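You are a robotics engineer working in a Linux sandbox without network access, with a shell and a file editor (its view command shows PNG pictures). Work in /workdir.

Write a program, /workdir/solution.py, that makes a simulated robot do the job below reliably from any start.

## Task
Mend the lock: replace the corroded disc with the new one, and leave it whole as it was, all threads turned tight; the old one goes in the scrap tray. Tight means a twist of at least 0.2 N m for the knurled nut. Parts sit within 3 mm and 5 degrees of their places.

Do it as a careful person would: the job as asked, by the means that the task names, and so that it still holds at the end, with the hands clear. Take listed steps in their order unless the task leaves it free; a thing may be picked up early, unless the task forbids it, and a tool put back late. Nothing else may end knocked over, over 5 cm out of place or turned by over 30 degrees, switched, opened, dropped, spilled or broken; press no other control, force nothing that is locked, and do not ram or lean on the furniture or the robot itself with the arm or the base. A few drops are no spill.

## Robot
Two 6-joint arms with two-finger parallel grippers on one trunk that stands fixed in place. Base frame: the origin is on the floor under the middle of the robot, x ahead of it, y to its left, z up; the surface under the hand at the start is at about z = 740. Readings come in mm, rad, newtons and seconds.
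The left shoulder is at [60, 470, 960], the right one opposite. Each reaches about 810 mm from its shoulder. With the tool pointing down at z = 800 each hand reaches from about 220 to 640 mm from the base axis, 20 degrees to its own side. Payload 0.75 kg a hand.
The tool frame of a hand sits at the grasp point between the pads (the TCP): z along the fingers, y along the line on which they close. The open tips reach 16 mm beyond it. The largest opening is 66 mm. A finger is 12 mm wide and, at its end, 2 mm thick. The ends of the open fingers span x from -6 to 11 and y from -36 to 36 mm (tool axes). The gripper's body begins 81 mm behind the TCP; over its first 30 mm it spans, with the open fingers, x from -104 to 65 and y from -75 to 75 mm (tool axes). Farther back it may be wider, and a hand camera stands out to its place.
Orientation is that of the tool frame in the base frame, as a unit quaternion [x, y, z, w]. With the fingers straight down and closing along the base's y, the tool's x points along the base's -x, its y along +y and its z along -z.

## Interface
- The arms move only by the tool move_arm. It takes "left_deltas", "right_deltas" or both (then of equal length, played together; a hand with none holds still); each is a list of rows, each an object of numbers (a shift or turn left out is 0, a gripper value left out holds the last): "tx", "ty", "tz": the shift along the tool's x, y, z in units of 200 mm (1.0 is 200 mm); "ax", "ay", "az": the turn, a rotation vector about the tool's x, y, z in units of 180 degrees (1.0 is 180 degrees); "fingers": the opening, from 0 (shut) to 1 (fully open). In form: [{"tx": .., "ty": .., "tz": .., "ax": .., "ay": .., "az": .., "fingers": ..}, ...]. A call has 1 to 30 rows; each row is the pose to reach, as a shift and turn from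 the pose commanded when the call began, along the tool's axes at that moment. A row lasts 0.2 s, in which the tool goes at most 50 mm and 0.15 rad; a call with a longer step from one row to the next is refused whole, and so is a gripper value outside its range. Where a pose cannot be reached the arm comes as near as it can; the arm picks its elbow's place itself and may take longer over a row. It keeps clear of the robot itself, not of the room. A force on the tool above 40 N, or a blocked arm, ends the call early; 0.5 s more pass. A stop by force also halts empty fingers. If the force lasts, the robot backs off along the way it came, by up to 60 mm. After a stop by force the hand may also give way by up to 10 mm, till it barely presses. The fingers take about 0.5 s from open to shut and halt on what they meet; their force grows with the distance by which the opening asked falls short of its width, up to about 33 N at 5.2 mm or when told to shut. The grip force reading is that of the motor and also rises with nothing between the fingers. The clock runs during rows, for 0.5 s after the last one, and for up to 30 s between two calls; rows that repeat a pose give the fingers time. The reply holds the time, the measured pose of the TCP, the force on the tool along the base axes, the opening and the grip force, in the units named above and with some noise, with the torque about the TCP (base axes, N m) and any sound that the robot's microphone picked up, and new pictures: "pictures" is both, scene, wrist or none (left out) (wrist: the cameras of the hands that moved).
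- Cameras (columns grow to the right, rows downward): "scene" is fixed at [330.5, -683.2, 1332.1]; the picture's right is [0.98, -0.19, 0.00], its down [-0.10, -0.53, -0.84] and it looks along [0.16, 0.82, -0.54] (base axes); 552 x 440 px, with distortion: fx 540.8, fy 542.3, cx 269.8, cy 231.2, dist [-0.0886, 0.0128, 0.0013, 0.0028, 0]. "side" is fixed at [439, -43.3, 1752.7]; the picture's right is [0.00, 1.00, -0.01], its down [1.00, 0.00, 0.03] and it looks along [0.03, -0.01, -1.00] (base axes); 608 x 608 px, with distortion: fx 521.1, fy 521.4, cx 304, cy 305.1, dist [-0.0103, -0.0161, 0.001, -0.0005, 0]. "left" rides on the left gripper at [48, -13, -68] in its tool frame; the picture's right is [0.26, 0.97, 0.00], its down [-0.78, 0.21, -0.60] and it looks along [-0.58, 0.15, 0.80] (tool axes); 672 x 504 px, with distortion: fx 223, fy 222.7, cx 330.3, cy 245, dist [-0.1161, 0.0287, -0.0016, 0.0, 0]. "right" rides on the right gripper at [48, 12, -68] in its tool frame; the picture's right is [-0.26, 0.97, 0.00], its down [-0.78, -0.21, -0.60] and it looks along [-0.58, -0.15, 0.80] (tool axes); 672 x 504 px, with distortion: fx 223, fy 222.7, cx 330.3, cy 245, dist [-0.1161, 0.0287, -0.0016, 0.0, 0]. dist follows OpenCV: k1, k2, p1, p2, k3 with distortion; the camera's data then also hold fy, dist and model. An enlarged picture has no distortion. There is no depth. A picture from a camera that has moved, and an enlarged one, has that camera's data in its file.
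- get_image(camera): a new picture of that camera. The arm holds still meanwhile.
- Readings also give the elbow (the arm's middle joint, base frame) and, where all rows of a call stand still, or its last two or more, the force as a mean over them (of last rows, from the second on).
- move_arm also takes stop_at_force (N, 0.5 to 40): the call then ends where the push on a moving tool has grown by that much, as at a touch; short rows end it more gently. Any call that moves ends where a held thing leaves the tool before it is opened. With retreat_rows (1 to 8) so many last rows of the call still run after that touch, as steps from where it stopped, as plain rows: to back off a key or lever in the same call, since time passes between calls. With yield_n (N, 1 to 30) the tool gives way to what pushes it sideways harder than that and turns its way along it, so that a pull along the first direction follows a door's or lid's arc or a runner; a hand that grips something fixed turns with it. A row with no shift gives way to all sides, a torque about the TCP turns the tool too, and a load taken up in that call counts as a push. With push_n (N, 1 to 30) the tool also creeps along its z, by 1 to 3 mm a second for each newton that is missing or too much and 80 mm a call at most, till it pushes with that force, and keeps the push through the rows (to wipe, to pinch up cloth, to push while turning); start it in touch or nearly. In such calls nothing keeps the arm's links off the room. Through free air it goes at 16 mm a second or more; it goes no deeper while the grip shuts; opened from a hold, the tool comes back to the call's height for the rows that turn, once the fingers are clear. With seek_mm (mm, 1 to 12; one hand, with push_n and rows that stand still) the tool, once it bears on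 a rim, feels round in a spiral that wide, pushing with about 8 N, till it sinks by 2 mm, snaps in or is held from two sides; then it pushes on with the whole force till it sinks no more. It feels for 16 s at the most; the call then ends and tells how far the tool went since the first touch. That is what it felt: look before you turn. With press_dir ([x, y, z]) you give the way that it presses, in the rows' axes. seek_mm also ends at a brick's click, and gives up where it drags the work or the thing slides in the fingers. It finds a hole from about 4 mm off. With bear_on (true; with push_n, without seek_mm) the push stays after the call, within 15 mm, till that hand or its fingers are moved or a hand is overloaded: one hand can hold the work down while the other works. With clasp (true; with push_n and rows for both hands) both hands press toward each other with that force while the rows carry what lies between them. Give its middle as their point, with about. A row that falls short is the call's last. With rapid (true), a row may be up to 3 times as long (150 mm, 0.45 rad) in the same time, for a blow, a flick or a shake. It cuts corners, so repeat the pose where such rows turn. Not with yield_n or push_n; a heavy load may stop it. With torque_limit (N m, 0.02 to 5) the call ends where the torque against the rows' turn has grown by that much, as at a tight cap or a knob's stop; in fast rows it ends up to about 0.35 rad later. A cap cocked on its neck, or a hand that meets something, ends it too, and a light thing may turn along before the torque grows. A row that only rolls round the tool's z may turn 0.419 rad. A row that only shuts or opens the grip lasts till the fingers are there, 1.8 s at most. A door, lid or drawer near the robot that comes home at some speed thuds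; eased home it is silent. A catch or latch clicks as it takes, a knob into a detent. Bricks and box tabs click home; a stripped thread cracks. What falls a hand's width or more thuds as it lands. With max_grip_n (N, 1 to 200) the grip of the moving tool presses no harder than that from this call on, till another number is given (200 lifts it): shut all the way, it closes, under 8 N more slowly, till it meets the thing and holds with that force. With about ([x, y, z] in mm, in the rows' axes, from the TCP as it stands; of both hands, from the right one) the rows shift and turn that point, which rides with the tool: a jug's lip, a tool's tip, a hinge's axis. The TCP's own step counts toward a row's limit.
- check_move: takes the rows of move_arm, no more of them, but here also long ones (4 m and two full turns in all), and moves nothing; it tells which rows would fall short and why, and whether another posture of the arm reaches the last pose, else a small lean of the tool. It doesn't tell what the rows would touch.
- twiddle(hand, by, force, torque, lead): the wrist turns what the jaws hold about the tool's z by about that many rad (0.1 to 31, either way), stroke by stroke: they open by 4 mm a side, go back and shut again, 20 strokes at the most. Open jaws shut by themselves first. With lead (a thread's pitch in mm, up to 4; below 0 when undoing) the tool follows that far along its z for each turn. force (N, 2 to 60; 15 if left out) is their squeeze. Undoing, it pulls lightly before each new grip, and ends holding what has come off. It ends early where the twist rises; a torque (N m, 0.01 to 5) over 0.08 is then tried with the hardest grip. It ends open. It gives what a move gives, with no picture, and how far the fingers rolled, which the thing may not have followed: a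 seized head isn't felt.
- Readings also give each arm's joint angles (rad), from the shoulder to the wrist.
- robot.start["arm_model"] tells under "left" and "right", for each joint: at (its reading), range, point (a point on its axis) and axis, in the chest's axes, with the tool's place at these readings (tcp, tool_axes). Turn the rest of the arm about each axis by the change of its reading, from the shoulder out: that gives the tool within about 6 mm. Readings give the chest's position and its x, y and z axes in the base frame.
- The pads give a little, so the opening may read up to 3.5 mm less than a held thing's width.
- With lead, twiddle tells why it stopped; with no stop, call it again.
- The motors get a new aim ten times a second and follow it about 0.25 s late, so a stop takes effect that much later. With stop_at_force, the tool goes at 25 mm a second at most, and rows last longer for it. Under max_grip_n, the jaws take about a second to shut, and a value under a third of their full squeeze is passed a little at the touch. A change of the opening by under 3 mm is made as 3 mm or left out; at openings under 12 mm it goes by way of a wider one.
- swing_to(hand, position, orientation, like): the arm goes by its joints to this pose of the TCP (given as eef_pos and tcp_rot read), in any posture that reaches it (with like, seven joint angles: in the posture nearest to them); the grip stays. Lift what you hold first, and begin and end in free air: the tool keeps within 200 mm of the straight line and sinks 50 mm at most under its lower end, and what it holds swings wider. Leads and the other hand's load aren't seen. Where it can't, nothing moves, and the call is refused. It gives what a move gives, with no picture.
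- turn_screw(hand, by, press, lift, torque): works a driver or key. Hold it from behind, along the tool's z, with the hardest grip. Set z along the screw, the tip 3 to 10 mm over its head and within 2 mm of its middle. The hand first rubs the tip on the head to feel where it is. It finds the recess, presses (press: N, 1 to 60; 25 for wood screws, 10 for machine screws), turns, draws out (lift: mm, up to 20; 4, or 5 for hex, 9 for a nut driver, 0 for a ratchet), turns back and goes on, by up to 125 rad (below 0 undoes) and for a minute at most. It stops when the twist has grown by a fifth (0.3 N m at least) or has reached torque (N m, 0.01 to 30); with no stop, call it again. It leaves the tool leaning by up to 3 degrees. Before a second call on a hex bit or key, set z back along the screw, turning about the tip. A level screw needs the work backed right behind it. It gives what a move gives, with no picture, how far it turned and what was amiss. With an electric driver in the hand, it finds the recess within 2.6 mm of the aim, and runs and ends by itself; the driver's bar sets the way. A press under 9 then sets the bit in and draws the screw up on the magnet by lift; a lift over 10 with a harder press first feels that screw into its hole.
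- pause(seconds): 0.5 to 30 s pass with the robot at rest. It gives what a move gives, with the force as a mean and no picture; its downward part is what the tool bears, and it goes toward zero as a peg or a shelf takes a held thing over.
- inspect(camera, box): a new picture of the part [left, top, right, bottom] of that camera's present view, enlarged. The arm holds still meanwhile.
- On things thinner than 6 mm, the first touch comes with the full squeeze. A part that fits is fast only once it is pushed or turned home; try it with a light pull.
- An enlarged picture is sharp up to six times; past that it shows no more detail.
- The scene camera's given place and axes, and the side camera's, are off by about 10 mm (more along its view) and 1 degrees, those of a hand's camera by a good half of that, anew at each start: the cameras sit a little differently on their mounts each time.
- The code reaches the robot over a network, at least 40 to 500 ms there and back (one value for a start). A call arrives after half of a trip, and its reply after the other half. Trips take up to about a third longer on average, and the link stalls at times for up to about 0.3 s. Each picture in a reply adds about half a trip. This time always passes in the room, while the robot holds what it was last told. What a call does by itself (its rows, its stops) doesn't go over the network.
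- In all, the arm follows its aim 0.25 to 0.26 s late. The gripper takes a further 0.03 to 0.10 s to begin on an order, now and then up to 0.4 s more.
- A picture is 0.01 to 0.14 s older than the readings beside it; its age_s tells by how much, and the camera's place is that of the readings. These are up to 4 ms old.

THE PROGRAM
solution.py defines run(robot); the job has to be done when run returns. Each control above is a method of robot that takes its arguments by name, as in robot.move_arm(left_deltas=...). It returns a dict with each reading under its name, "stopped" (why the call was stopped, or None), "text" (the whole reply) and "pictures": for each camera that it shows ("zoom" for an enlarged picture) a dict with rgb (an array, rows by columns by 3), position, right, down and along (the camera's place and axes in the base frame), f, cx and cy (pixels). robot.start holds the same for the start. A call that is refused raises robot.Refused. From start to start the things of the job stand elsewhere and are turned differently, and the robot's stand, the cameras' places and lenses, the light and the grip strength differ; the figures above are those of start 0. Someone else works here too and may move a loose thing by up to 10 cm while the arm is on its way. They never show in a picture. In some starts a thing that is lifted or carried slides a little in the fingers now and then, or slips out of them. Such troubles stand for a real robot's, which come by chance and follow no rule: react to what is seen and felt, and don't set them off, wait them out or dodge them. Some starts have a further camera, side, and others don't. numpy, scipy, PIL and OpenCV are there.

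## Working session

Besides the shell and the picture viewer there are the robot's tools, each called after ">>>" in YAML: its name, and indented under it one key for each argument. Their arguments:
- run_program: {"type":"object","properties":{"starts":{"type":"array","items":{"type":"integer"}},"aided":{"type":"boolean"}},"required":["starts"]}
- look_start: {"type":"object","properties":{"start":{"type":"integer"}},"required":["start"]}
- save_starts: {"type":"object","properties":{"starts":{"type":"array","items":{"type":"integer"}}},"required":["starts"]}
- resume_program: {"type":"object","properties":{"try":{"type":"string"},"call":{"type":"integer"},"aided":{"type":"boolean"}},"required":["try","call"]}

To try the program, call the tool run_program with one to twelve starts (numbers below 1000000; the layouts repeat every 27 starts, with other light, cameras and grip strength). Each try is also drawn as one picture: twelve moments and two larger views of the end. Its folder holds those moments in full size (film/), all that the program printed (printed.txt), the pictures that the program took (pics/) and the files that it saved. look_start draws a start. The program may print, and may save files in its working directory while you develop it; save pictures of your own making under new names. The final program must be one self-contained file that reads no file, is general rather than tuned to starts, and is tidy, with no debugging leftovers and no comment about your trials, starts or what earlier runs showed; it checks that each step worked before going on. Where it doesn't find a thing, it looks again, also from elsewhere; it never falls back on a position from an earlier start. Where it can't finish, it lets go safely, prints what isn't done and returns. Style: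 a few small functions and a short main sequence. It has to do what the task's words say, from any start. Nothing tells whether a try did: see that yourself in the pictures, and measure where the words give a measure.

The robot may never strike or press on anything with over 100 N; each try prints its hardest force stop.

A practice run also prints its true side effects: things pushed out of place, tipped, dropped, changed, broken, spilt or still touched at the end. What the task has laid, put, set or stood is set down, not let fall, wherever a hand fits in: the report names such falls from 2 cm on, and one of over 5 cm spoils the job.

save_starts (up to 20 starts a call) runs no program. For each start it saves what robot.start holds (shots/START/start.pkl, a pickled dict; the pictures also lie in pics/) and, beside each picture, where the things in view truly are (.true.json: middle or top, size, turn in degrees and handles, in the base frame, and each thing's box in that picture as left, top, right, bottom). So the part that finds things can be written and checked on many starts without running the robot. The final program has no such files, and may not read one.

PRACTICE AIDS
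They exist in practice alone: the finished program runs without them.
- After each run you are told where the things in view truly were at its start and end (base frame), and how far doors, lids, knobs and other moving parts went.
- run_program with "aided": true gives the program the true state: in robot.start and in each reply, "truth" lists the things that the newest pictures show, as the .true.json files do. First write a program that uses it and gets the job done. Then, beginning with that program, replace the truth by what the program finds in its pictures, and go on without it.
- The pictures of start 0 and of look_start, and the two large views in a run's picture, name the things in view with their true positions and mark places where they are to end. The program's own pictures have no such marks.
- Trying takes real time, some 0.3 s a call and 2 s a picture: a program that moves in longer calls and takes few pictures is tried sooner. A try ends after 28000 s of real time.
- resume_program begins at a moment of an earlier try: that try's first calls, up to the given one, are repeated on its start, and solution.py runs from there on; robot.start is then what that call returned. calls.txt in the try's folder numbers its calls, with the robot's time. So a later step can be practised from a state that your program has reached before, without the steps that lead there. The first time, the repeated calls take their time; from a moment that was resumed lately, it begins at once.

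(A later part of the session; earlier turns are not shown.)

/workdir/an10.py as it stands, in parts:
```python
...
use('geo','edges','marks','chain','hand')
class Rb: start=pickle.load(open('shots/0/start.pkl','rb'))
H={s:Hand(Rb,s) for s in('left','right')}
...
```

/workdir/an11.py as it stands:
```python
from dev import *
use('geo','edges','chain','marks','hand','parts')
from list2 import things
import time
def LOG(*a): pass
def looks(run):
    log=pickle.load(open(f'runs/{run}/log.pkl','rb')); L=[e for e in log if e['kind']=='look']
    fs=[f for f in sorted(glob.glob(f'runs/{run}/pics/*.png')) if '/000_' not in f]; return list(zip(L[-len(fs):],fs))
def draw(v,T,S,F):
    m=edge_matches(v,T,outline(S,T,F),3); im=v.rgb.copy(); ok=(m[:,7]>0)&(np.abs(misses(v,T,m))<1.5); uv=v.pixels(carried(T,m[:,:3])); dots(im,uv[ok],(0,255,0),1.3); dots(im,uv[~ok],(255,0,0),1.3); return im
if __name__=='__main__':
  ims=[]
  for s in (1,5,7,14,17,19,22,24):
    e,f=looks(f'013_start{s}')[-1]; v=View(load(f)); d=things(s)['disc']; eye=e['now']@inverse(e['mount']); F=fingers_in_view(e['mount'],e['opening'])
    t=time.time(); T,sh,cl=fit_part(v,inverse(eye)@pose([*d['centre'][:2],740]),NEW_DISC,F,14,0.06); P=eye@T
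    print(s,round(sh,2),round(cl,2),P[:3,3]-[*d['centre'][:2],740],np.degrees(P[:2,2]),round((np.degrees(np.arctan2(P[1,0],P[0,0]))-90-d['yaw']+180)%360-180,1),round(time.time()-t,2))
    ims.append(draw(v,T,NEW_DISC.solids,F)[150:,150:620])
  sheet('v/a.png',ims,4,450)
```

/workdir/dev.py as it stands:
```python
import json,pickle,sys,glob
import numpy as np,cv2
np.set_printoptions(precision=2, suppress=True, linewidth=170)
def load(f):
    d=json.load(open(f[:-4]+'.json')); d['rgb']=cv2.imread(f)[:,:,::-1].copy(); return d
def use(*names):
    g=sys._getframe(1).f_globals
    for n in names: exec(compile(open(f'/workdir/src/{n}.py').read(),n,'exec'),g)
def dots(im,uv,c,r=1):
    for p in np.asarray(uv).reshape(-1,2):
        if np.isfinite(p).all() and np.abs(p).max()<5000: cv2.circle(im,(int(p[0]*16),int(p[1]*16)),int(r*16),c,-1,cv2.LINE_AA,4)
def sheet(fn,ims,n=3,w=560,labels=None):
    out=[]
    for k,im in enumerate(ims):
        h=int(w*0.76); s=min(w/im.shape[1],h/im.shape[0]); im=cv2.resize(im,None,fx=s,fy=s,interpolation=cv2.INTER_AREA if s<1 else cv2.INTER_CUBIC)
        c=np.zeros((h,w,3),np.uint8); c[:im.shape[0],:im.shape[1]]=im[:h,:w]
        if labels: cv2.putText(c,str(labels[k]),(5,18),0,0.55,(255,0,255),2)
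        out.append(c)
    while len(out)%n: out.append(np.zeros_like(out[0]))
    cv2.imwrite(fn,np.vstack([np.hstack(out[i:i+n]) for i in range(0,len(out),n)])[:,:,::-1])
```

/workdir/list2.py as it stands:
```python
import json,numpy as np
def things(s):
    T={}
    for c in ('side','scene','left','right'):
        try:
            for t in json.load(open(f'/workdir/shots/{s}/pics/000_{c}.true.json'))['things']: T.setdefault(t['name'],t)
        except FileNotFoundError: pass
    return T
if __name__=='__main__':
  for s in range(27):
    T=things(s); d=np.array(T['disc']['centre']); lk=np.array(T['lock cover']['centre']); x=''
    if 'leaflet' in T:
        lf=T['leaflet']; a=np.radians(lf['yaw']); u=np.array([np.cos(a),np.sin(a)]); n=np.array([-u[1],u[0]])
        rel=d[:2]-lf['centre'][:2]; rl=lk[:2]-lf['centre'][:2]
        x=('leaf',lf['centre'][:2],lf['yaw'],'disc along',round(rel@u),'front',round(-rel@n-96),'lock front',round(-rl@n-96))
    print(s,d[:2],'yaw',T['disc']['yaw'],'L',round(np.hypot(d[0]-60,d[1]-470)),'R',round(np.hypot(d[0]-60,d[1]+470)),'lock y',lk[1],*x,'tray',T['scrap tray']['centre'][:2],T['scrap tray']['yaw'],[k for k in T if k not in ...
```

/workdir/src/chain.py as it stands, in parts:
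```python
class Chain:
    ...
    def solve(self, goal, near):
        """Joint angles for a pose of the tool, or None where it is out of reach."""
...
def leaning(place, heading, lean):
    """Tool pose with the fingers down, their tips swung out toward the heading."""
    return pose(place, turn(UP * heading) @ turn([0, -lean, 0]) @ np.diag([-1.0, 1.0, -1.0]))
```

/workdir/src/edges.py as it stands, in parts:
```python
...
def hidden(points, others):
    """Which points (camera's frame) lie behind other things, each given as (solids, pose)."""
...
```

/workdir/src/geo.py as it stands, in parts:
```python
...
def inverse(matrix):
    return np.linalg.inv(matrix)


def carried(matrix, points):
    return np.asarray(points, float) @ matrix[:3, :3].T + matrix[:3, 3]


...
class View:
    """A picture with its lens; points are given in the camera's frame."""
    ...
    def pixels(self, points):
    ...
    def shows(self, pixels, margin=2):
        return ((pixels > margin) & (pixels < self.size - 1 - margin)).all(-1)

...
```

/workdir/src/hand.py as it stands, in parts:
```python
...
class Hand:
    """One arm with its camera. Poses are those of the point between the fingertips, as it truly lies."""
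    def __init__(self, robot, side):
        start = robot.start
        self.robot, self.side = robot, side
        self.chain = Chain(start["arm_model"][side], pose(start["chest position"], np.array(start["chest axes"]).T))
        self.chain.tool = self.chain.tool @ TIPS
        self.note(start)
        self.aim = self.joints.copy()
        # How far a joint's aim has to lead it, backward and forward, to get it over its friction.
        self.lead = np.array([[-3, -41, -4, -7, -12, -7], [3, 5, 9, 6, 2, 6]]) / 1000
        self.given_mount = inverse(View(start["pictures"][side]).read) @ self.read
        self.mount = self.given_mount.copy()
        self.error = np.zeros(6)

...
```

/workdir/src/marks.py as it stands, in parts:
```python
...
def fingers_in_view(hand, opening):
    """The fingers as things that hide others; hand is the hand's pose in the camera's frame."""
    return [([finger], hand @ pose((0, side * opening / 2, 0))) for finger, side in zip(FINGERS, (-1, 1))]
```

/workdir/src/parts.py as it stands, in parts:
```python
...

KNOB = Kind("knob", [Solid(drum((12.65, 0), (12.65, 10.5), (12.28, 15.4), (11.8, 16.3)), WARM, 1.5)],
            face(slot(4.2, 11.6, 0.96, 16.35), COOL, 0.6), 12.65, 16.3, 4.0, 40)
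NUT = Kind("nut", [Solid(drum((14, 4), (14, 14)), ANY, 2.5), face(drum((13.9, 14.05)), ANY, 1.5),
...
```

View /workdir/v/a.png

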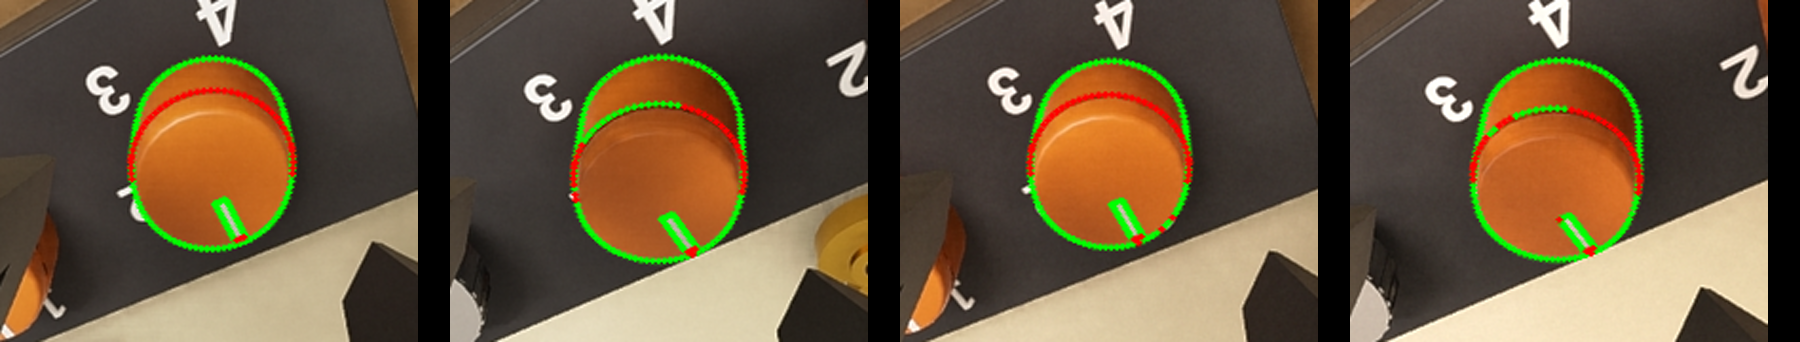

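```bash
cd /workdir; sed -i 's/drum((12.65, 0), (12.65, 10.5), (12.28, 15.4), (11.8, 16.3))/drum((12.62, 0), (12.62, 10.5), (12.23, 14.8), (11.76, 16.42))/; s/slot(4.2, 11.6, 0.96, 16.35), COOL, 0.6), 12.65, 16.3, 4.0, 40/slot(3.0, 11.0, 0.94, 16.9), COOL, 0.6), 12.62, 16.4, 5.5, 40/' src/parts.py
cat > an17.py <<'E'
from an11 import *
st=pickle.load(open('shots/0/start.pkl','rb'))
class R: start=st
H={s:Hand(R,s) for s in('left','right')}
x,y=np.meshgrid(np.arange(150,750,3.),np.arange(-500,550,3.),indexing='ij'); P=np.stack([x,y,x*0+740],-1).reshape(-1,3)
ims=[]
def cover(side,p,hd,ln):
    h=H[side]; v=View(st['pictures'][side]); G=leaning(p,hd,ln); eye=G@inverse(h.mount); q=carried(inverse(eye),P); uv=v.pixels(q)
    ok=v.shows(uv,10)&~hidden(q,fingers_in_view(h.mount,66))&(uv[:,1]<0.7*504)&(q[:,2]>20)
    w=np.linalg.norm(G[:3,3]-216*G[:3,2]-h.chain.points[1]); j=h.chain.solve(G,h.joints)
    im=np.repeat((ok.reshape(x.shape)*200+30).astype(np.uint8)[...,None],3,2)
    for (a,b,c,d,col) in ((426,-102,508,197,(255,0,0)),(249,-296,615,194,(0,160,0)),(300,180,610,420,(0,0,255))): cv2.rectangle(im,((b+500)//3,(a-150)//3),((d+500)//3,(c-150)//3),col,1)
    ims.append(im[::-1,::-1]); print(side,p,hd,ln,round(w),None if j is None else j.round(2))
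for a in (((420,60,1040),0,0.15),((400,60,1040),0,0.3),((330,200,1040),0,0.0),((400,240,1040),0,0.2),((430,130,1040),-0.3,0.2),((440,0,1020),-0.5,0.15)): cover('left',*a)
sheet('v/a.png',ims,3,500)
E
python3 an17.py
```

```text
left (420, 60, 1040) 0 0.15 601 [ 0.89  0.78  0.37 -0.12  1.89  0.85]
left (400, 60, 1040) 0 0.3 571 [ 0.97  0.52  0.85 -0.25  1.59  0.94]
left (330, 200, 1040) 0 0.0 483 [0.78 0.08 1.48 0.   1.58 0.78]
left (400, 240, 1040) 0 0.2 476 [ 0.65  0.06  1.52 -0.12  1.4   0.66]
left (430, 130, 1040) -0.3 0.2 548 [ 0.78  0.39  1.05 -0.09  1.52  0.47]
left (440, 0, 1020) -0.5 0.15 636 None
```

View /workdir/v/a.png

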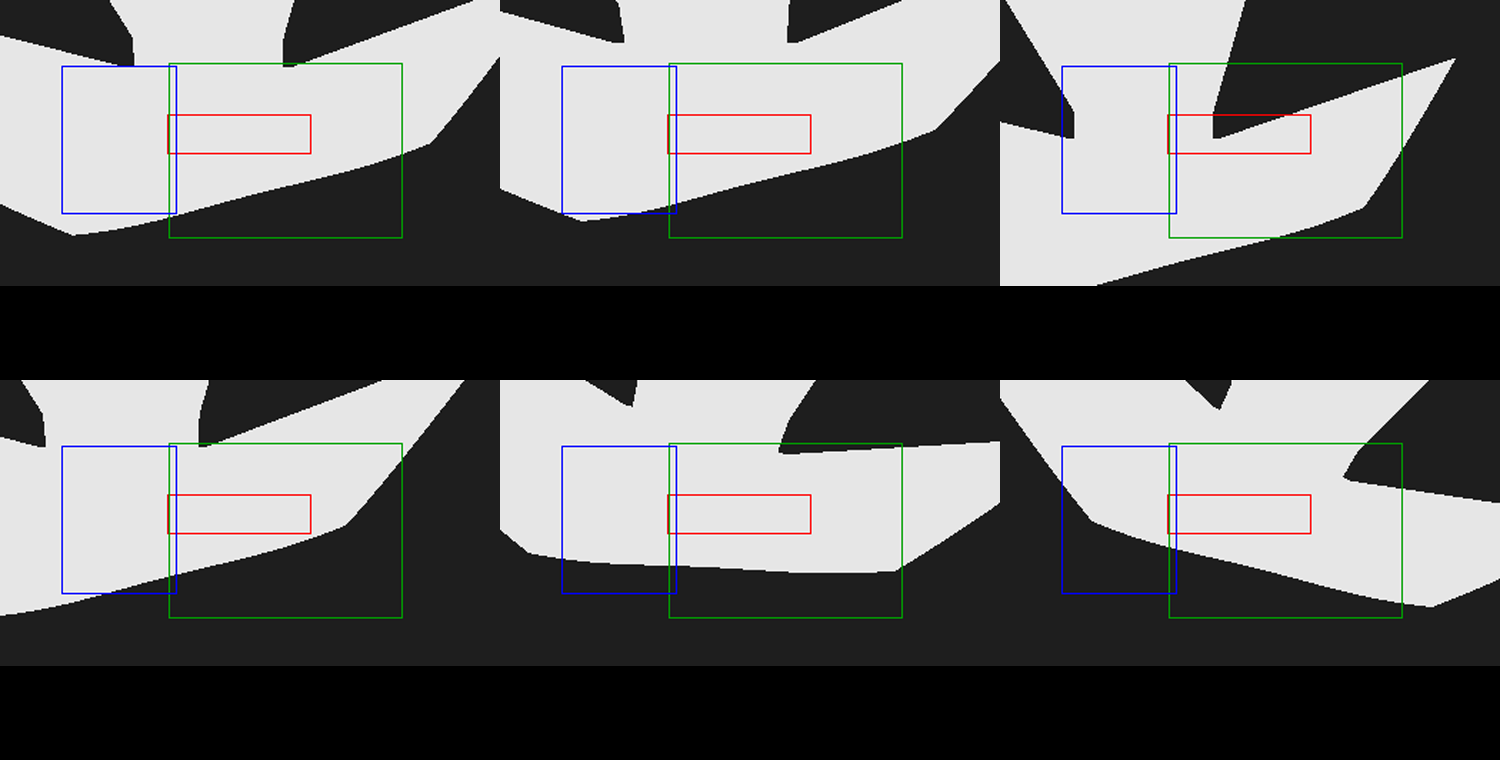

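```bash
cd /workdir; ls; cat mk.sh; cat src/geo.py; cat src/edges.py
```

```text
an1.py
an10.py
an11.py
an12.py
an13.py
an14.py
an15.py
an16.py
an17.py
an2.py
an3.py
an4.py
an5.py
an6.py
an7.py
an8.py
an9.py
dev.py
dv.sh
kin.py
list2.py
list_starts.py
mk.sh
mm.py
mont.py
pics
plot.py
runs
shots
solution.py
src
start0
v
#!/bin/bash
cd /workdir/src; cat $(for n in "$@"; do echo $n.py; done) > ../solution.py
import cv2
import numpy as np
from scipy.optimize import least_squares
from scipy.spatial import ConvexHull
from scipy.spatial.transform import Rotation

UP = np.array([0.0, 0.0, 1.0])


def pose(place=(0, 0, 0), axes=np.eye(3)):
    matrix = np.eye(4)
    matrix[:3, :3], matrix[:3, 3] = axes, place
    return matrix


def turn(vector):
    return Rotation.from_rotvec(vector).as_matrix()


def upright(place, yaw=0.0):
    return pose(place, turn(UP * yaw))


def nudge(step):
    return pose(step[:3], turn(step[3:6]))


def inverse(matrix):
    return np.linalg.inv(matrix)


def carried(matrix, points):
    return np.asarray(points, float) @ matrix[:3, :3].T + matrix[:3, 3]


def gap(start, end):
    """Shift and turn, along the room's axes, from one pose to another."""
    twist = Rotation.from_matrix(end[:3, :3] @ start[:3, :3].T).as_rotvec()
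    return np.r_[end[:3, 3] - start[:3, 3], twist]


def unit(vectors):
    return vectors / np.maximum(np.linalg.norm(vectors, axis=-1, keepdims=True), 1e-9)


class View:
    """A picture with its lens; points are given in the camera's frame."""

    def __init__(self, picture):
        self.rgb = np.asarray(picture["rgb"])
        self.focal = np.array([picture["f"], picture.get("fy", picture["f"])], float)
        self.centre = np.array([picture["cx"], picture["cy"]], float)
        self.dist = np.array(picture.get("dist", [0] * 5), float)
        axes = np.array([picture["right"], picture["down"], picture["along"]], float).T
        self.read = pose(picture["position"], Rotation.from_matrix(axes).as_matrix())
        self.size = np.array(self.rgb.shape[1::-1])
        self.tone = cv2.GaussianBlur(np.sqrt(self.rgb.astype(np.float32) + 8) * 16, (0, 0), 0.9)

    def pixels(self, points):
        flat = points[..., :2] / np.maximum(points[..., 2:], 1.0)
        x, y = flat[..., 0], flat[..., 1]
        k1, k2, p1, p2, _ = self.dist
        r2 = np.minimum(x * x + y * y, 9.0)
        radial = 1 + r2 * (k1 + k2 * r2)
        bent = np.stack([x * radial + 2 * p1 * x * y + p2 * (r2 + 2 * x * x),
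                         y * radial + 2 * p2 * x * y + p1 * (r2 + 2 * y * y)], -1)
        return bent * self.focal + self.centre

    def rays(self, pixels):
        pixels = np.asarray(pixels, float).reshape(-1, 2)
        rays = np.c_[(pixels - self.centre) / self.focal, np.ones(len(pixels))]
        for _ in range(20):
            rays[:, :2] += 0.8 * (pixels - self.pixels(rays * 100)) / self.focal
        return rays

    def shows(self, pixels, margin=2):
        return ((pixels > margin) & (pixels < self.size - 1 - margin)).all(-1)

    def sample(self, pixels, image=None):
        image = self.tone if image is None else image
        grid = pixels.reshape(-1, pixels.shape[-2], 2).astype(np.float32)
        found = cv2.remap(image, grid, None, cv2.INTER_LINEAR, borderMode=cv2.BORDER_REPLICATE)
        return found.reshape(pixels.shape[:-1] + image.shape[2:])


ANY, WARM, COOL, DARK, DULL = (0, 0), (1, 0), (-1, 0), (0, -1), (-1, -0.3)


def line(start, end, spacing, cue):
    """Points along an edge: place, direction, and how the inside differs (warmth, brightness)."""
    length = np.linalg.norm(end - start)
    count = max(1, round(length / spacing))
    share = (np.arange(count)[:, None] + 0.5) / count
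    return np.c_[start + share * (end - start), np.tile([*(end - start) / length, *cue], (count, 1))]


class Solid:
    """A convex body. It hides what lies behind it and, given a cue, lends its outline to a fit."""

    def __init__(self, corners, cue=None, spacing=2.0, opaque=True):
        self.corners, self.cue, self.spacing, self.opaque = np.array(corners, float), cue, spacing, opaque
        hull = ConvexHull(self.corners)
        self.planes = np.unique(hull.equations.round(6), axis=0)
        self.facets = hull.equations
        self.seams = np.array([(a, b, *np.delete(hull.simplices[a], k))
                               for a, others in enumerate(hull.neighbors) for k, b in enumerate(others) if a < b])

    def outline(self, eye):
        facing = self.facets[:, :3] @ eye + self.facets[:, 3] > 0
        edges = [np.zeros((0, 8))]
        for _, _, i, j in self.seams[facing[self.seams[:, 0]] != facing[self.seams[:, 1]]]:
            a, b = self.corners[i], self.corners[j]
            if np.cross(a - eye, b - eye) @ (self.corners.mean(0) - eye) < 0:
                a, b = b, a
            edges.append(line(a, b, self.spacing, self.cue))
        return np.vstack(edges)

    def hides(self, eye, points):
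        slope = (points - eye) @ self.planes[:, :3].T
        cross = -(self.planes[:, :3] @ eye + self.planes[:, 3]) / np.where(np.abs(slope) < 1e-9, 1e-9, slope)
        enter = np.where(slope < 0, cross, 0).max(1)
        leave = np.where(slope >= 0, cross, np.inf).min(1)
        return (enter < leave) & (enter < 1 - 0.3 / np.linalg.norm(points - eye, axis=1))


def block(half_x, half_y, *levels):
    """Corners of a box; a level is a height, or a height and how far the sides are drawn in there."""
    levels = [level if np.ndim(level) else (level, 0) for level in levels]
    return [(a * (half_x - inset), b * (half_y - inset), z) for a in (-1, 1) for b in (-1, 1) for z, inset in levels]


def drum(*rings, y=0.0, count=40):
    """Corners of a turned part from its rings (radius, height)."""
    angles = np.arange(count) * 2 * np.pi / count
    return [(r * np.cos(a), y + r * np.sin(a), z) for r, z in rings for a in angles]


def hidden(points, others):
    """Which points (camera's frame) lie behind other things, each given as (solids, pose)."""
    blocked = np.zeros(len(points), bool)
    for solids, seen in others:
        back = inverse(seen)
        for solid in solids:
            if solid.opaque:
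                blocked |= solid.hides(back[:3, 3], carried(back, points))
    return blocked


def outline(solids, seen, others=()):
    """The edges of a thing that show in this pose, in the thing's frame."""
    eye = inverse(seen)[:3, 3]
    edges = []
    for solid in solids:
        if solid.cue is not None:
            own = solid.outline(eye)
            rest = [([other for other in solids if other is not solid], seen), *others]
            points = carried(seen, own[:, :3])
            edges.append(own[~hidden(points, rest) & (points[:, 2] > 10)])
    return np.vstack(edges)


def across(view, seen, edges):
    """Where edges lie in the picture, and the direction out of the thing."""
    spots = view.pixels(carried(seen, edges[:, :3]))
    along = unit(view.pixels(carried(seen, edges[:, :3] + 0.1 * edges[:, 3:6])) - spots)
    return spots, along[:, ::-1] * [1, -1]


def agreement(inner, outer, cues):
    """From -1 to 1: how well the colours on the two sides of edges differ in the way of their cues."""
    def traits(tone):
        return np.stack([(tone[..., 0] - tone[..., 2]) / tone.sum(-1) * 25, np.log(tone.sum(-1)) * 5], -1)

    change = traits(inner) - traits(outer)
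    told = np.abs(cues).sum(-1) > 0
    return np.clip(np.where(told, (change * cues).sum(-1), np.abs(change).sum(-1)), -1, 1)


def edge_offsets(view, spots, normals, cues, reach):
    """How far out from each spot the nearest edge of the right kind lies, and how clear it is."""
    steps = np.arange(-reach - 3, reach + 4.0)
    tracks = spots[:, None] + steps[None, :, None] * normals[:, None]
    sideways = normals[:, None, ::-1] * [1, -1]
    profile = sum(view.sample(tracks + k * sideways) for k in (-2.0, 0.0, 2.0)) / 3
    change = np.linalg.norm(profile[:, 3:-1] - profile[:, 1:-3], axis=2) / 2
    before, here, after = change[:, :-2], change[:, 1:-1], change[:, 2:]
    clear = np.maximum(agreement(profile[:, :-6], profile[:, 6:], cues[:, None]), 0) * np.minimum(here / 5, 1)
    clear *= (here >= before) & (here > after) & (clear > 0.15)
    best = (clear * here ** 0.25 * np.exp(-(steps[3:-3] / reach) ** 2)).argmax(1)
    a, b, c, clear = (values[np.arange(len(spots)), best] for values in (before, here, after, clear))
    return steps[3:-3][best] + np.clip(0.5 * (a - c) / np.minimum(a - 2 * b + c, -1e-6), -0.5, 0.5), clear


def edge_matches(view, seen, edges, reach):
    """Rows of: point on the thing, pixel that it should lie on, direction in which that counts, trust."""
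    spots, normals = across(view, seen, edges)
    shown = view.shows(spots, 5)
    if not shown.any():
        return np.zeros((0, 8))
    edges, spots, normals = edges[shown], spots[shown], normals[shown]
    offsets, clear = edge_offsets(view, spots, normals, edges[:, 6:], reach)
    return np.c_[edges[:, :3], spots + offsets[:, None] * normals, normals, clear]


def misses(view, seen, matches):
    return ((view.pixels(carried(seen, matches[:, :3])) - matches[:, 3:5]) * matches[:, 5:7]).sum(1)


def fit(view, start, match, leeway, reaches, pivot=(0, 0, 0)):
    """Move a thing's pose (in the camera's frame) till it lies on what match(pose, reach) finds.

    leeway says how far the start may be wrong (mm and rad, about the pivot, along the thing's axes).
    Returns the pose and the share of the thing's features that were found where they belong.
    """
    def moved(step):
        return start @ pose(pivot) @ nudge(step) @ pose(np.negative(pivot))

    step, share, firmness = np.zeros(6), 0.0, np.array(leeway, float) ** -2
    for reach in reaches:
        matches = match(moved(step), reach)
        if len(matches) < 10:
            return start, 0.0
        miss, scale = misses(view, moved(step), matches), max(0.7, reach / 3)
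        slopes = np.array([(misses(view, moved(step + probe), matches) - miss) / probe.max()
                           for probe in np.diag([1e-2] * 3 + [1e-4] * 3)]).T
        change = np.zeros(6)
        for widen in (3, 2, 1.5, 1, 1, 1, 1, 1):
            weight = matches[:, 7] / (1 + ((miss + slopes @ change) / (widen * scale)) ** 2) ** 2 / (2 * scale ** 2)
            change = -np.linalg.solve(slopes.T @ (slopes * weight[:, None]) + np.diag(firmness),
                                      slopes.T @ (weight * miss) + firmness * step)
        step = step + change
        share = np.mean((matches[:, 7] > 0) & (np.abs(misses(view, moved(step), matches)) < 1.5))
    return moved(step), share


def best_shift(view, start, edges, shifts, width):
    """The pose, of these shifts along the thing's axes, at which its edges agree best with the picture."""
    edges = edges[::1 + len(edges) // 200]
    _, normals = across(view, start, edges)
    spots = view.pixels(carried(start, edges[:, :3]) + (shifts @ start[:3, :3].T)[:, None])
    merit = agreement(view.sample(spots - width * normals), view.sample(spots + width * normals), edges[:, 6:])
    merit = (merit * view.shows(spots)).mean(1)
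    best = np.argsort(-merit)[:1]
    return start @ pose(shifts[best].mean(0)), merit[best[0]]


def lattice(reach, spacing):
    spans = [np.arange(-(r // spacing), r // spacing + 1) * spacing for r in reach]
    return np.stack(np.meshgrid(*spans, indexing="ij"), -1).reshape(-1, 3)
```

```bash
cd /workdir; cat src/marks.py; cat src/parts.py; cat src/chain.py
```

```text
SPINDLES = (72.0, 26.0, -20.0)
STUD = -74.0
NUMERALS = np.array([(x, y + spindle, area) for spindle in SPINDLES for x, y, area in
                     ((18.0, 0.15, 14.0), (6.05, -17.2, 25.5), (-14.1, -12.05, 25.8), (-16.0, 8.95, 26.2))])


def flattened(view, seen, half_x, half_y, height, scale):
    """The picture as it would look from straight above, on a level plane of the thing."""
    x, y = np.meshgrid(np.arange(-half_x, half_x, 1 / scale), np.arange(-half_y, half_y, 1 / scale), indexing="ij")
    points = np.stack([x, y, np.full_like(x, height)], -1)
    spots = view.pixels(carried(seen, points))
    return view.sample(spots, view.rgb).astype(np.float32), points, view.shows(spots)


def numeral_matches(view, seen, height, others, reach):
    """Matches for the white numerals on the cover, whose top lies at this height."""
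    flat, points, shown = flattened(view, seen, 36, 110, height, 4)
    pale = flat.min(2)
    ground = cv2.morphologyEx(pale, cv2.MORPH_OPEN, np.ones((17, 17), np.uint8))
    peak = cv2.dilate(pale, np.ones((13, 13), np.uint8))
    ink = (pale > (ground + peak) / 2) & (peak > ground + 35) & (peak > 1.5 * ground) & shown
    _, _, stats, middles = cv2.connectedComponentsWithStats(ink.astype(np.uint8))
    middles, areas = middles[1:, ::-1] / 4 + points[0, 0, :2], stats[1:, 4] / 16
    patches = carried(seen, [(x + a, y + b, height) for x, y, _ in NUMERALS for a in (-4, 0, 4) for b in (-3, 0, 3)])
    clear = (~hidden(patches, others) & view.shows(view.pixels(patches), 4)).reshape(len(NUMERALS), -1).all(1)
    offsets = middles[None] - NUMERALS[:, None, :2]
    alike = np.abs(np.log(areas[None] / NUMERALS[:, 2:])) < 0.5
    printed, found = np.nonzero(alike & clear[:, None] & (np.linalg.norm(offsets, axis=2) < reach))
    offsets = offsets[printed, found]
    apart = np.linalg.norm(offsets[:, None] - offsets, axis=2)
    votes = np.exp(-(apart / 3) ** 2).sum(1) - np.linalg.norm(offsets, axis=1) / 50
    return np.array([(*NUMERALS[printed[k], :2], height, *view.pixels(carried(seen, [*middles[found[k]], height])),
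                      *direction, 12.0)
                     for k in range(len(votes)) if apart[votes.argmax(), k] < 4
                     for direction in np.eye(2)]).reshape(-1, 8)


def finger_edges(opening):
    """The outline of both fingertips in the hand's frame, whose origin lies midway between the tips."""
    edges = []
    for side in (-1, 1):
        near, far, outer = np.array([(5, 0, 0), (-4.9, 0, 0), (5, 1.55, 0)])
        corners = [far + [-6.4, 1.66, -18], far, near, outer, outer + [3.5, 8.0, -18]]
        corners = [(corner + [0, opening / 2 + 0.1, 0]) * [1, side, 1] for corner in corners]
        edges += [line(*(corners[k], corners[k + 1])[::side], 0.8, DARK) for k in (0, 1, 3)]
    return np.vstack(edges)


FINGERS = [Solid([(x, side * y, z) for z, xs, ys in ((1, (6, -6), (-0.7, 3)), (-74, (21, -33), (3, 38)))
                  for x in xs for y in ys]) for side in (-1, 1)]


def fingers_in_view(hand, opening):
    """The fingers as things that hide others; hand is the hand's pose in the camera's frame."""
    return [([finger], hand @ pose((0, side * opening / 2, 0))) for finger, side in zip(FINGERS, (-1, 1))]


def face(corners, cue, spacing=1.0):
    """A flat mark, hole or face on a part, which hides nothing."""
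    return Solid([(x, y, z - k) for x, y, z in corners for k in (0, 0.01)], cue, spacing, opaque=False)


def slot(inner, outer, half, height):
    return [(x, y, height) for x in (inner, outer) for y in (-half, half)]


class Kind:
    """A sort of part. Its origin is the middle of its underside; x points to its notch or mark, the key."""

    def __init__(self, name, solids, key, radius, height, hold, opening):
        self.name, self.solids, self.key = name, solids + [key] * (key is not None), key
        self.radius, self.height, self.hold, self.opening = radius, height, hold, opening


def disc(name, cue):
    solids = [Solid(drum((15, 0), (15, 9)), cue, 1.5), Solid(drum((7, 9), (7, 12))),
              face(drum((15, 9.02)), ANY, 1.5), face(drum((3.5, 12.02), count=20), ANY)]
    return Kind(name, solids, face(slot(9.5, 14.8, 2.5, 9.05), ANY, 0.6), 15, 12, 2.5, 38)


KNOB = Kind("knob", [Solid(drum((12.62, 0), (12.62, 10.5), (12.23, 14.8), (11.76, 16.42)), WARM, 1.5)],
            face(slot(3.0, 11.0, 0.94, 16.9), COOL, 0.6), 12.62, 16.4, 5.5, 40)
NUT = Kind("nut", [Solid(drum((14, 4), (14, 14)), ANY, 2.5), face(drum((13.9, 14.05)), ANY, 1.5),
                   face(drum((3.25, 14.05), count=20), DARK)], None, 14, 14, 5.0, 42)
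NEW_DISC, OLD_DISC = disc("new disc", WARM), disc("corroded disc", COOL)
COVER = Kind("cover", [Solid(block(26.75, 104.1, 0, 17.5), DULL, 3)], None, 27, 18, 4.0, 66)


GOOD_DISC = disc("disc", WARM)
WOOD = Solid(block(41.2, 124.8, 0, 27.5, (28.4, 0.9)), WARM, 3)
PLATE = Solid(block(26.7, 104, 29, 32.3), COOL, 3)
FENCE = Solid([(x, y, z) for x in (19.2, 23) for y in (-60.5, 88.4) for z in (32, 35.1)], DARK, 3)
PIN_TOP = 60.0
PIN = [Solid(drum((3, 33), (3, 58.5), (2, PIN_TOP), count=16)), face(drum((2, PIN_TOP + 0.1), count=16), ANY, 0.7)]


def shifted(solids, offset):
    return [Solid(solid.corners + offset, solid.cue, solid.spacing, solid.opaque) for solid in solids]


def keyed(view, seen, kind, others):
    """The part turned about its axis to where its notch or mark shows, and how clearly it does."""
    edges = kind.key.outline(inverse(seen)[:3, 3])
    turned, merits = [seen @ upright((0, 0, 0), yaw) for yaw in np.radians(np.arange(0, 360, 2))], []
    for option in turned:
        spots, normals = across(view, option, edges)
        width = 0.6 * view.focal[0] / option[2, 3]
        inner, outer = view.sample(spots - width * normals), view.sample(spots + width * normals)
        clear = np.minimum(np.linalg.norm(inner - outer, axis=1) / 25, 1) * agreement(inner, outer, edges[:, 6:])
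        merits.append(np.mean(clear * (edges[:, 0] < edges[:, 0].max() - 0.1)))
    merits = np.array(merits) * ~hidden(np.array([carried(option, edges[:, :3].mean(0)) for option in turned]), others)
    return turned[merits.argmax()], merits.max()


def fit_part(view, start, kind, others, reach, tilt):
    """A round part's pose in the camera's frame, from a start that is right to within reach (mm)."""
    body = [solid for solid in kind.solids if solid is not kind.key]
    scale = view.focal[0] / start[2, 3]
    shifts = lattice((reach, reach, min(reach, 6)), max(0.6, reach / 12))
    seen, _ = best_shift(view, start, outline(body, start, others), shifts, max(3, 0.8 * scale))
    def match(solids):
        return lambda seen, reach: edge_matches(view, seen, outline(solids, seen, others), reach)

    middle = (0, 0, kind.height / 2)
    seen, share = fit(view, seen, match(body), [4, 4, 4, tilt, tilt, 1e-3], (14, 9, 6, 4, 3), middle)
    if kind.key is not None:
        seen, clear = keyed(view, seen, kind, others)
        seen, _ = fit(view, seen, match(kind.solids), [1, 1, 1, tilt / 3, tilt / 3, 0.1], (4, 3, 3), middle)
        return seen, share, clear
    return seen, share, 1


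class Chain:
    """The six moving joints of one arm."""
    MOVING = [0, 1, 3, 4, 5, 6]

    def __init__(self, model, chest):
        self.rest = np.array(model["at"])[self.MOVING]
        self.range = np.array(model["range"])[self.MOVING]
        self.points = carried(chest, np.array(model["point"])[self.MOVING])
        self.axes = unit(np.array(model["axis"])[self.MOVING]) @ chest[:3, :3].T
        self.tool = chest @ pose(model["tcp"], Rotation.from_matrix(np.array(model["tool_axes"]).T).as_matrix())

    def frames(self, joints):
        links = [np.eye(4)]
        for point, axes in zip(self.points, turn(self.axes * (joints - self.rest)[:, None])):
            links.append(links[-1] @ pose(point - axes @ point, axes))
        return links

    def pose(self, joints):
        return self.frames(joints)[-1] @ self.tool

    def slopes(self, joints):
        """The tool's shift and turn for a turn of each joint, and the tool's pose."""
        links = self.frames(joints)
        tool = links[-1] @ self.tool
        axes = np.array([link[:3, :3] @ axis for link, axis in zip(links, self.axes)])
        points = np.array([carried(link, point) for link, point in zip(links, self.points)])
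        return np.vstack([np.cross(axes, tool[:3, 3] - points).T, axes.T]), tool

    def solve(self, goal, near):
        """Joint angles for a pose of the tool, or None where it is out of reach."""
        joints = np.array(near, float)
        for _ in range(40):
            slopes, tool = self.slopes(joints)
            step = np.linalg.lstsq(slopes, gap(tool, goal), rcond=1e-9)[0]
            size = np.abs(step).max()
            joints = np.clip(joints + step * min(1.0, 0.25 / (size + 1e-12)), *self.range.T)
            if size < 1e-6:
                return joints
        return None


def leaning(place, heading, lean):
    """Tool pose with the fingers down, their tips swung out toward the heading."""
    return pose(place, turn(UP * heading) @ turn([0, -lean, 0]) @ np.diag([-1.0, 1.0, -1.0]))
```

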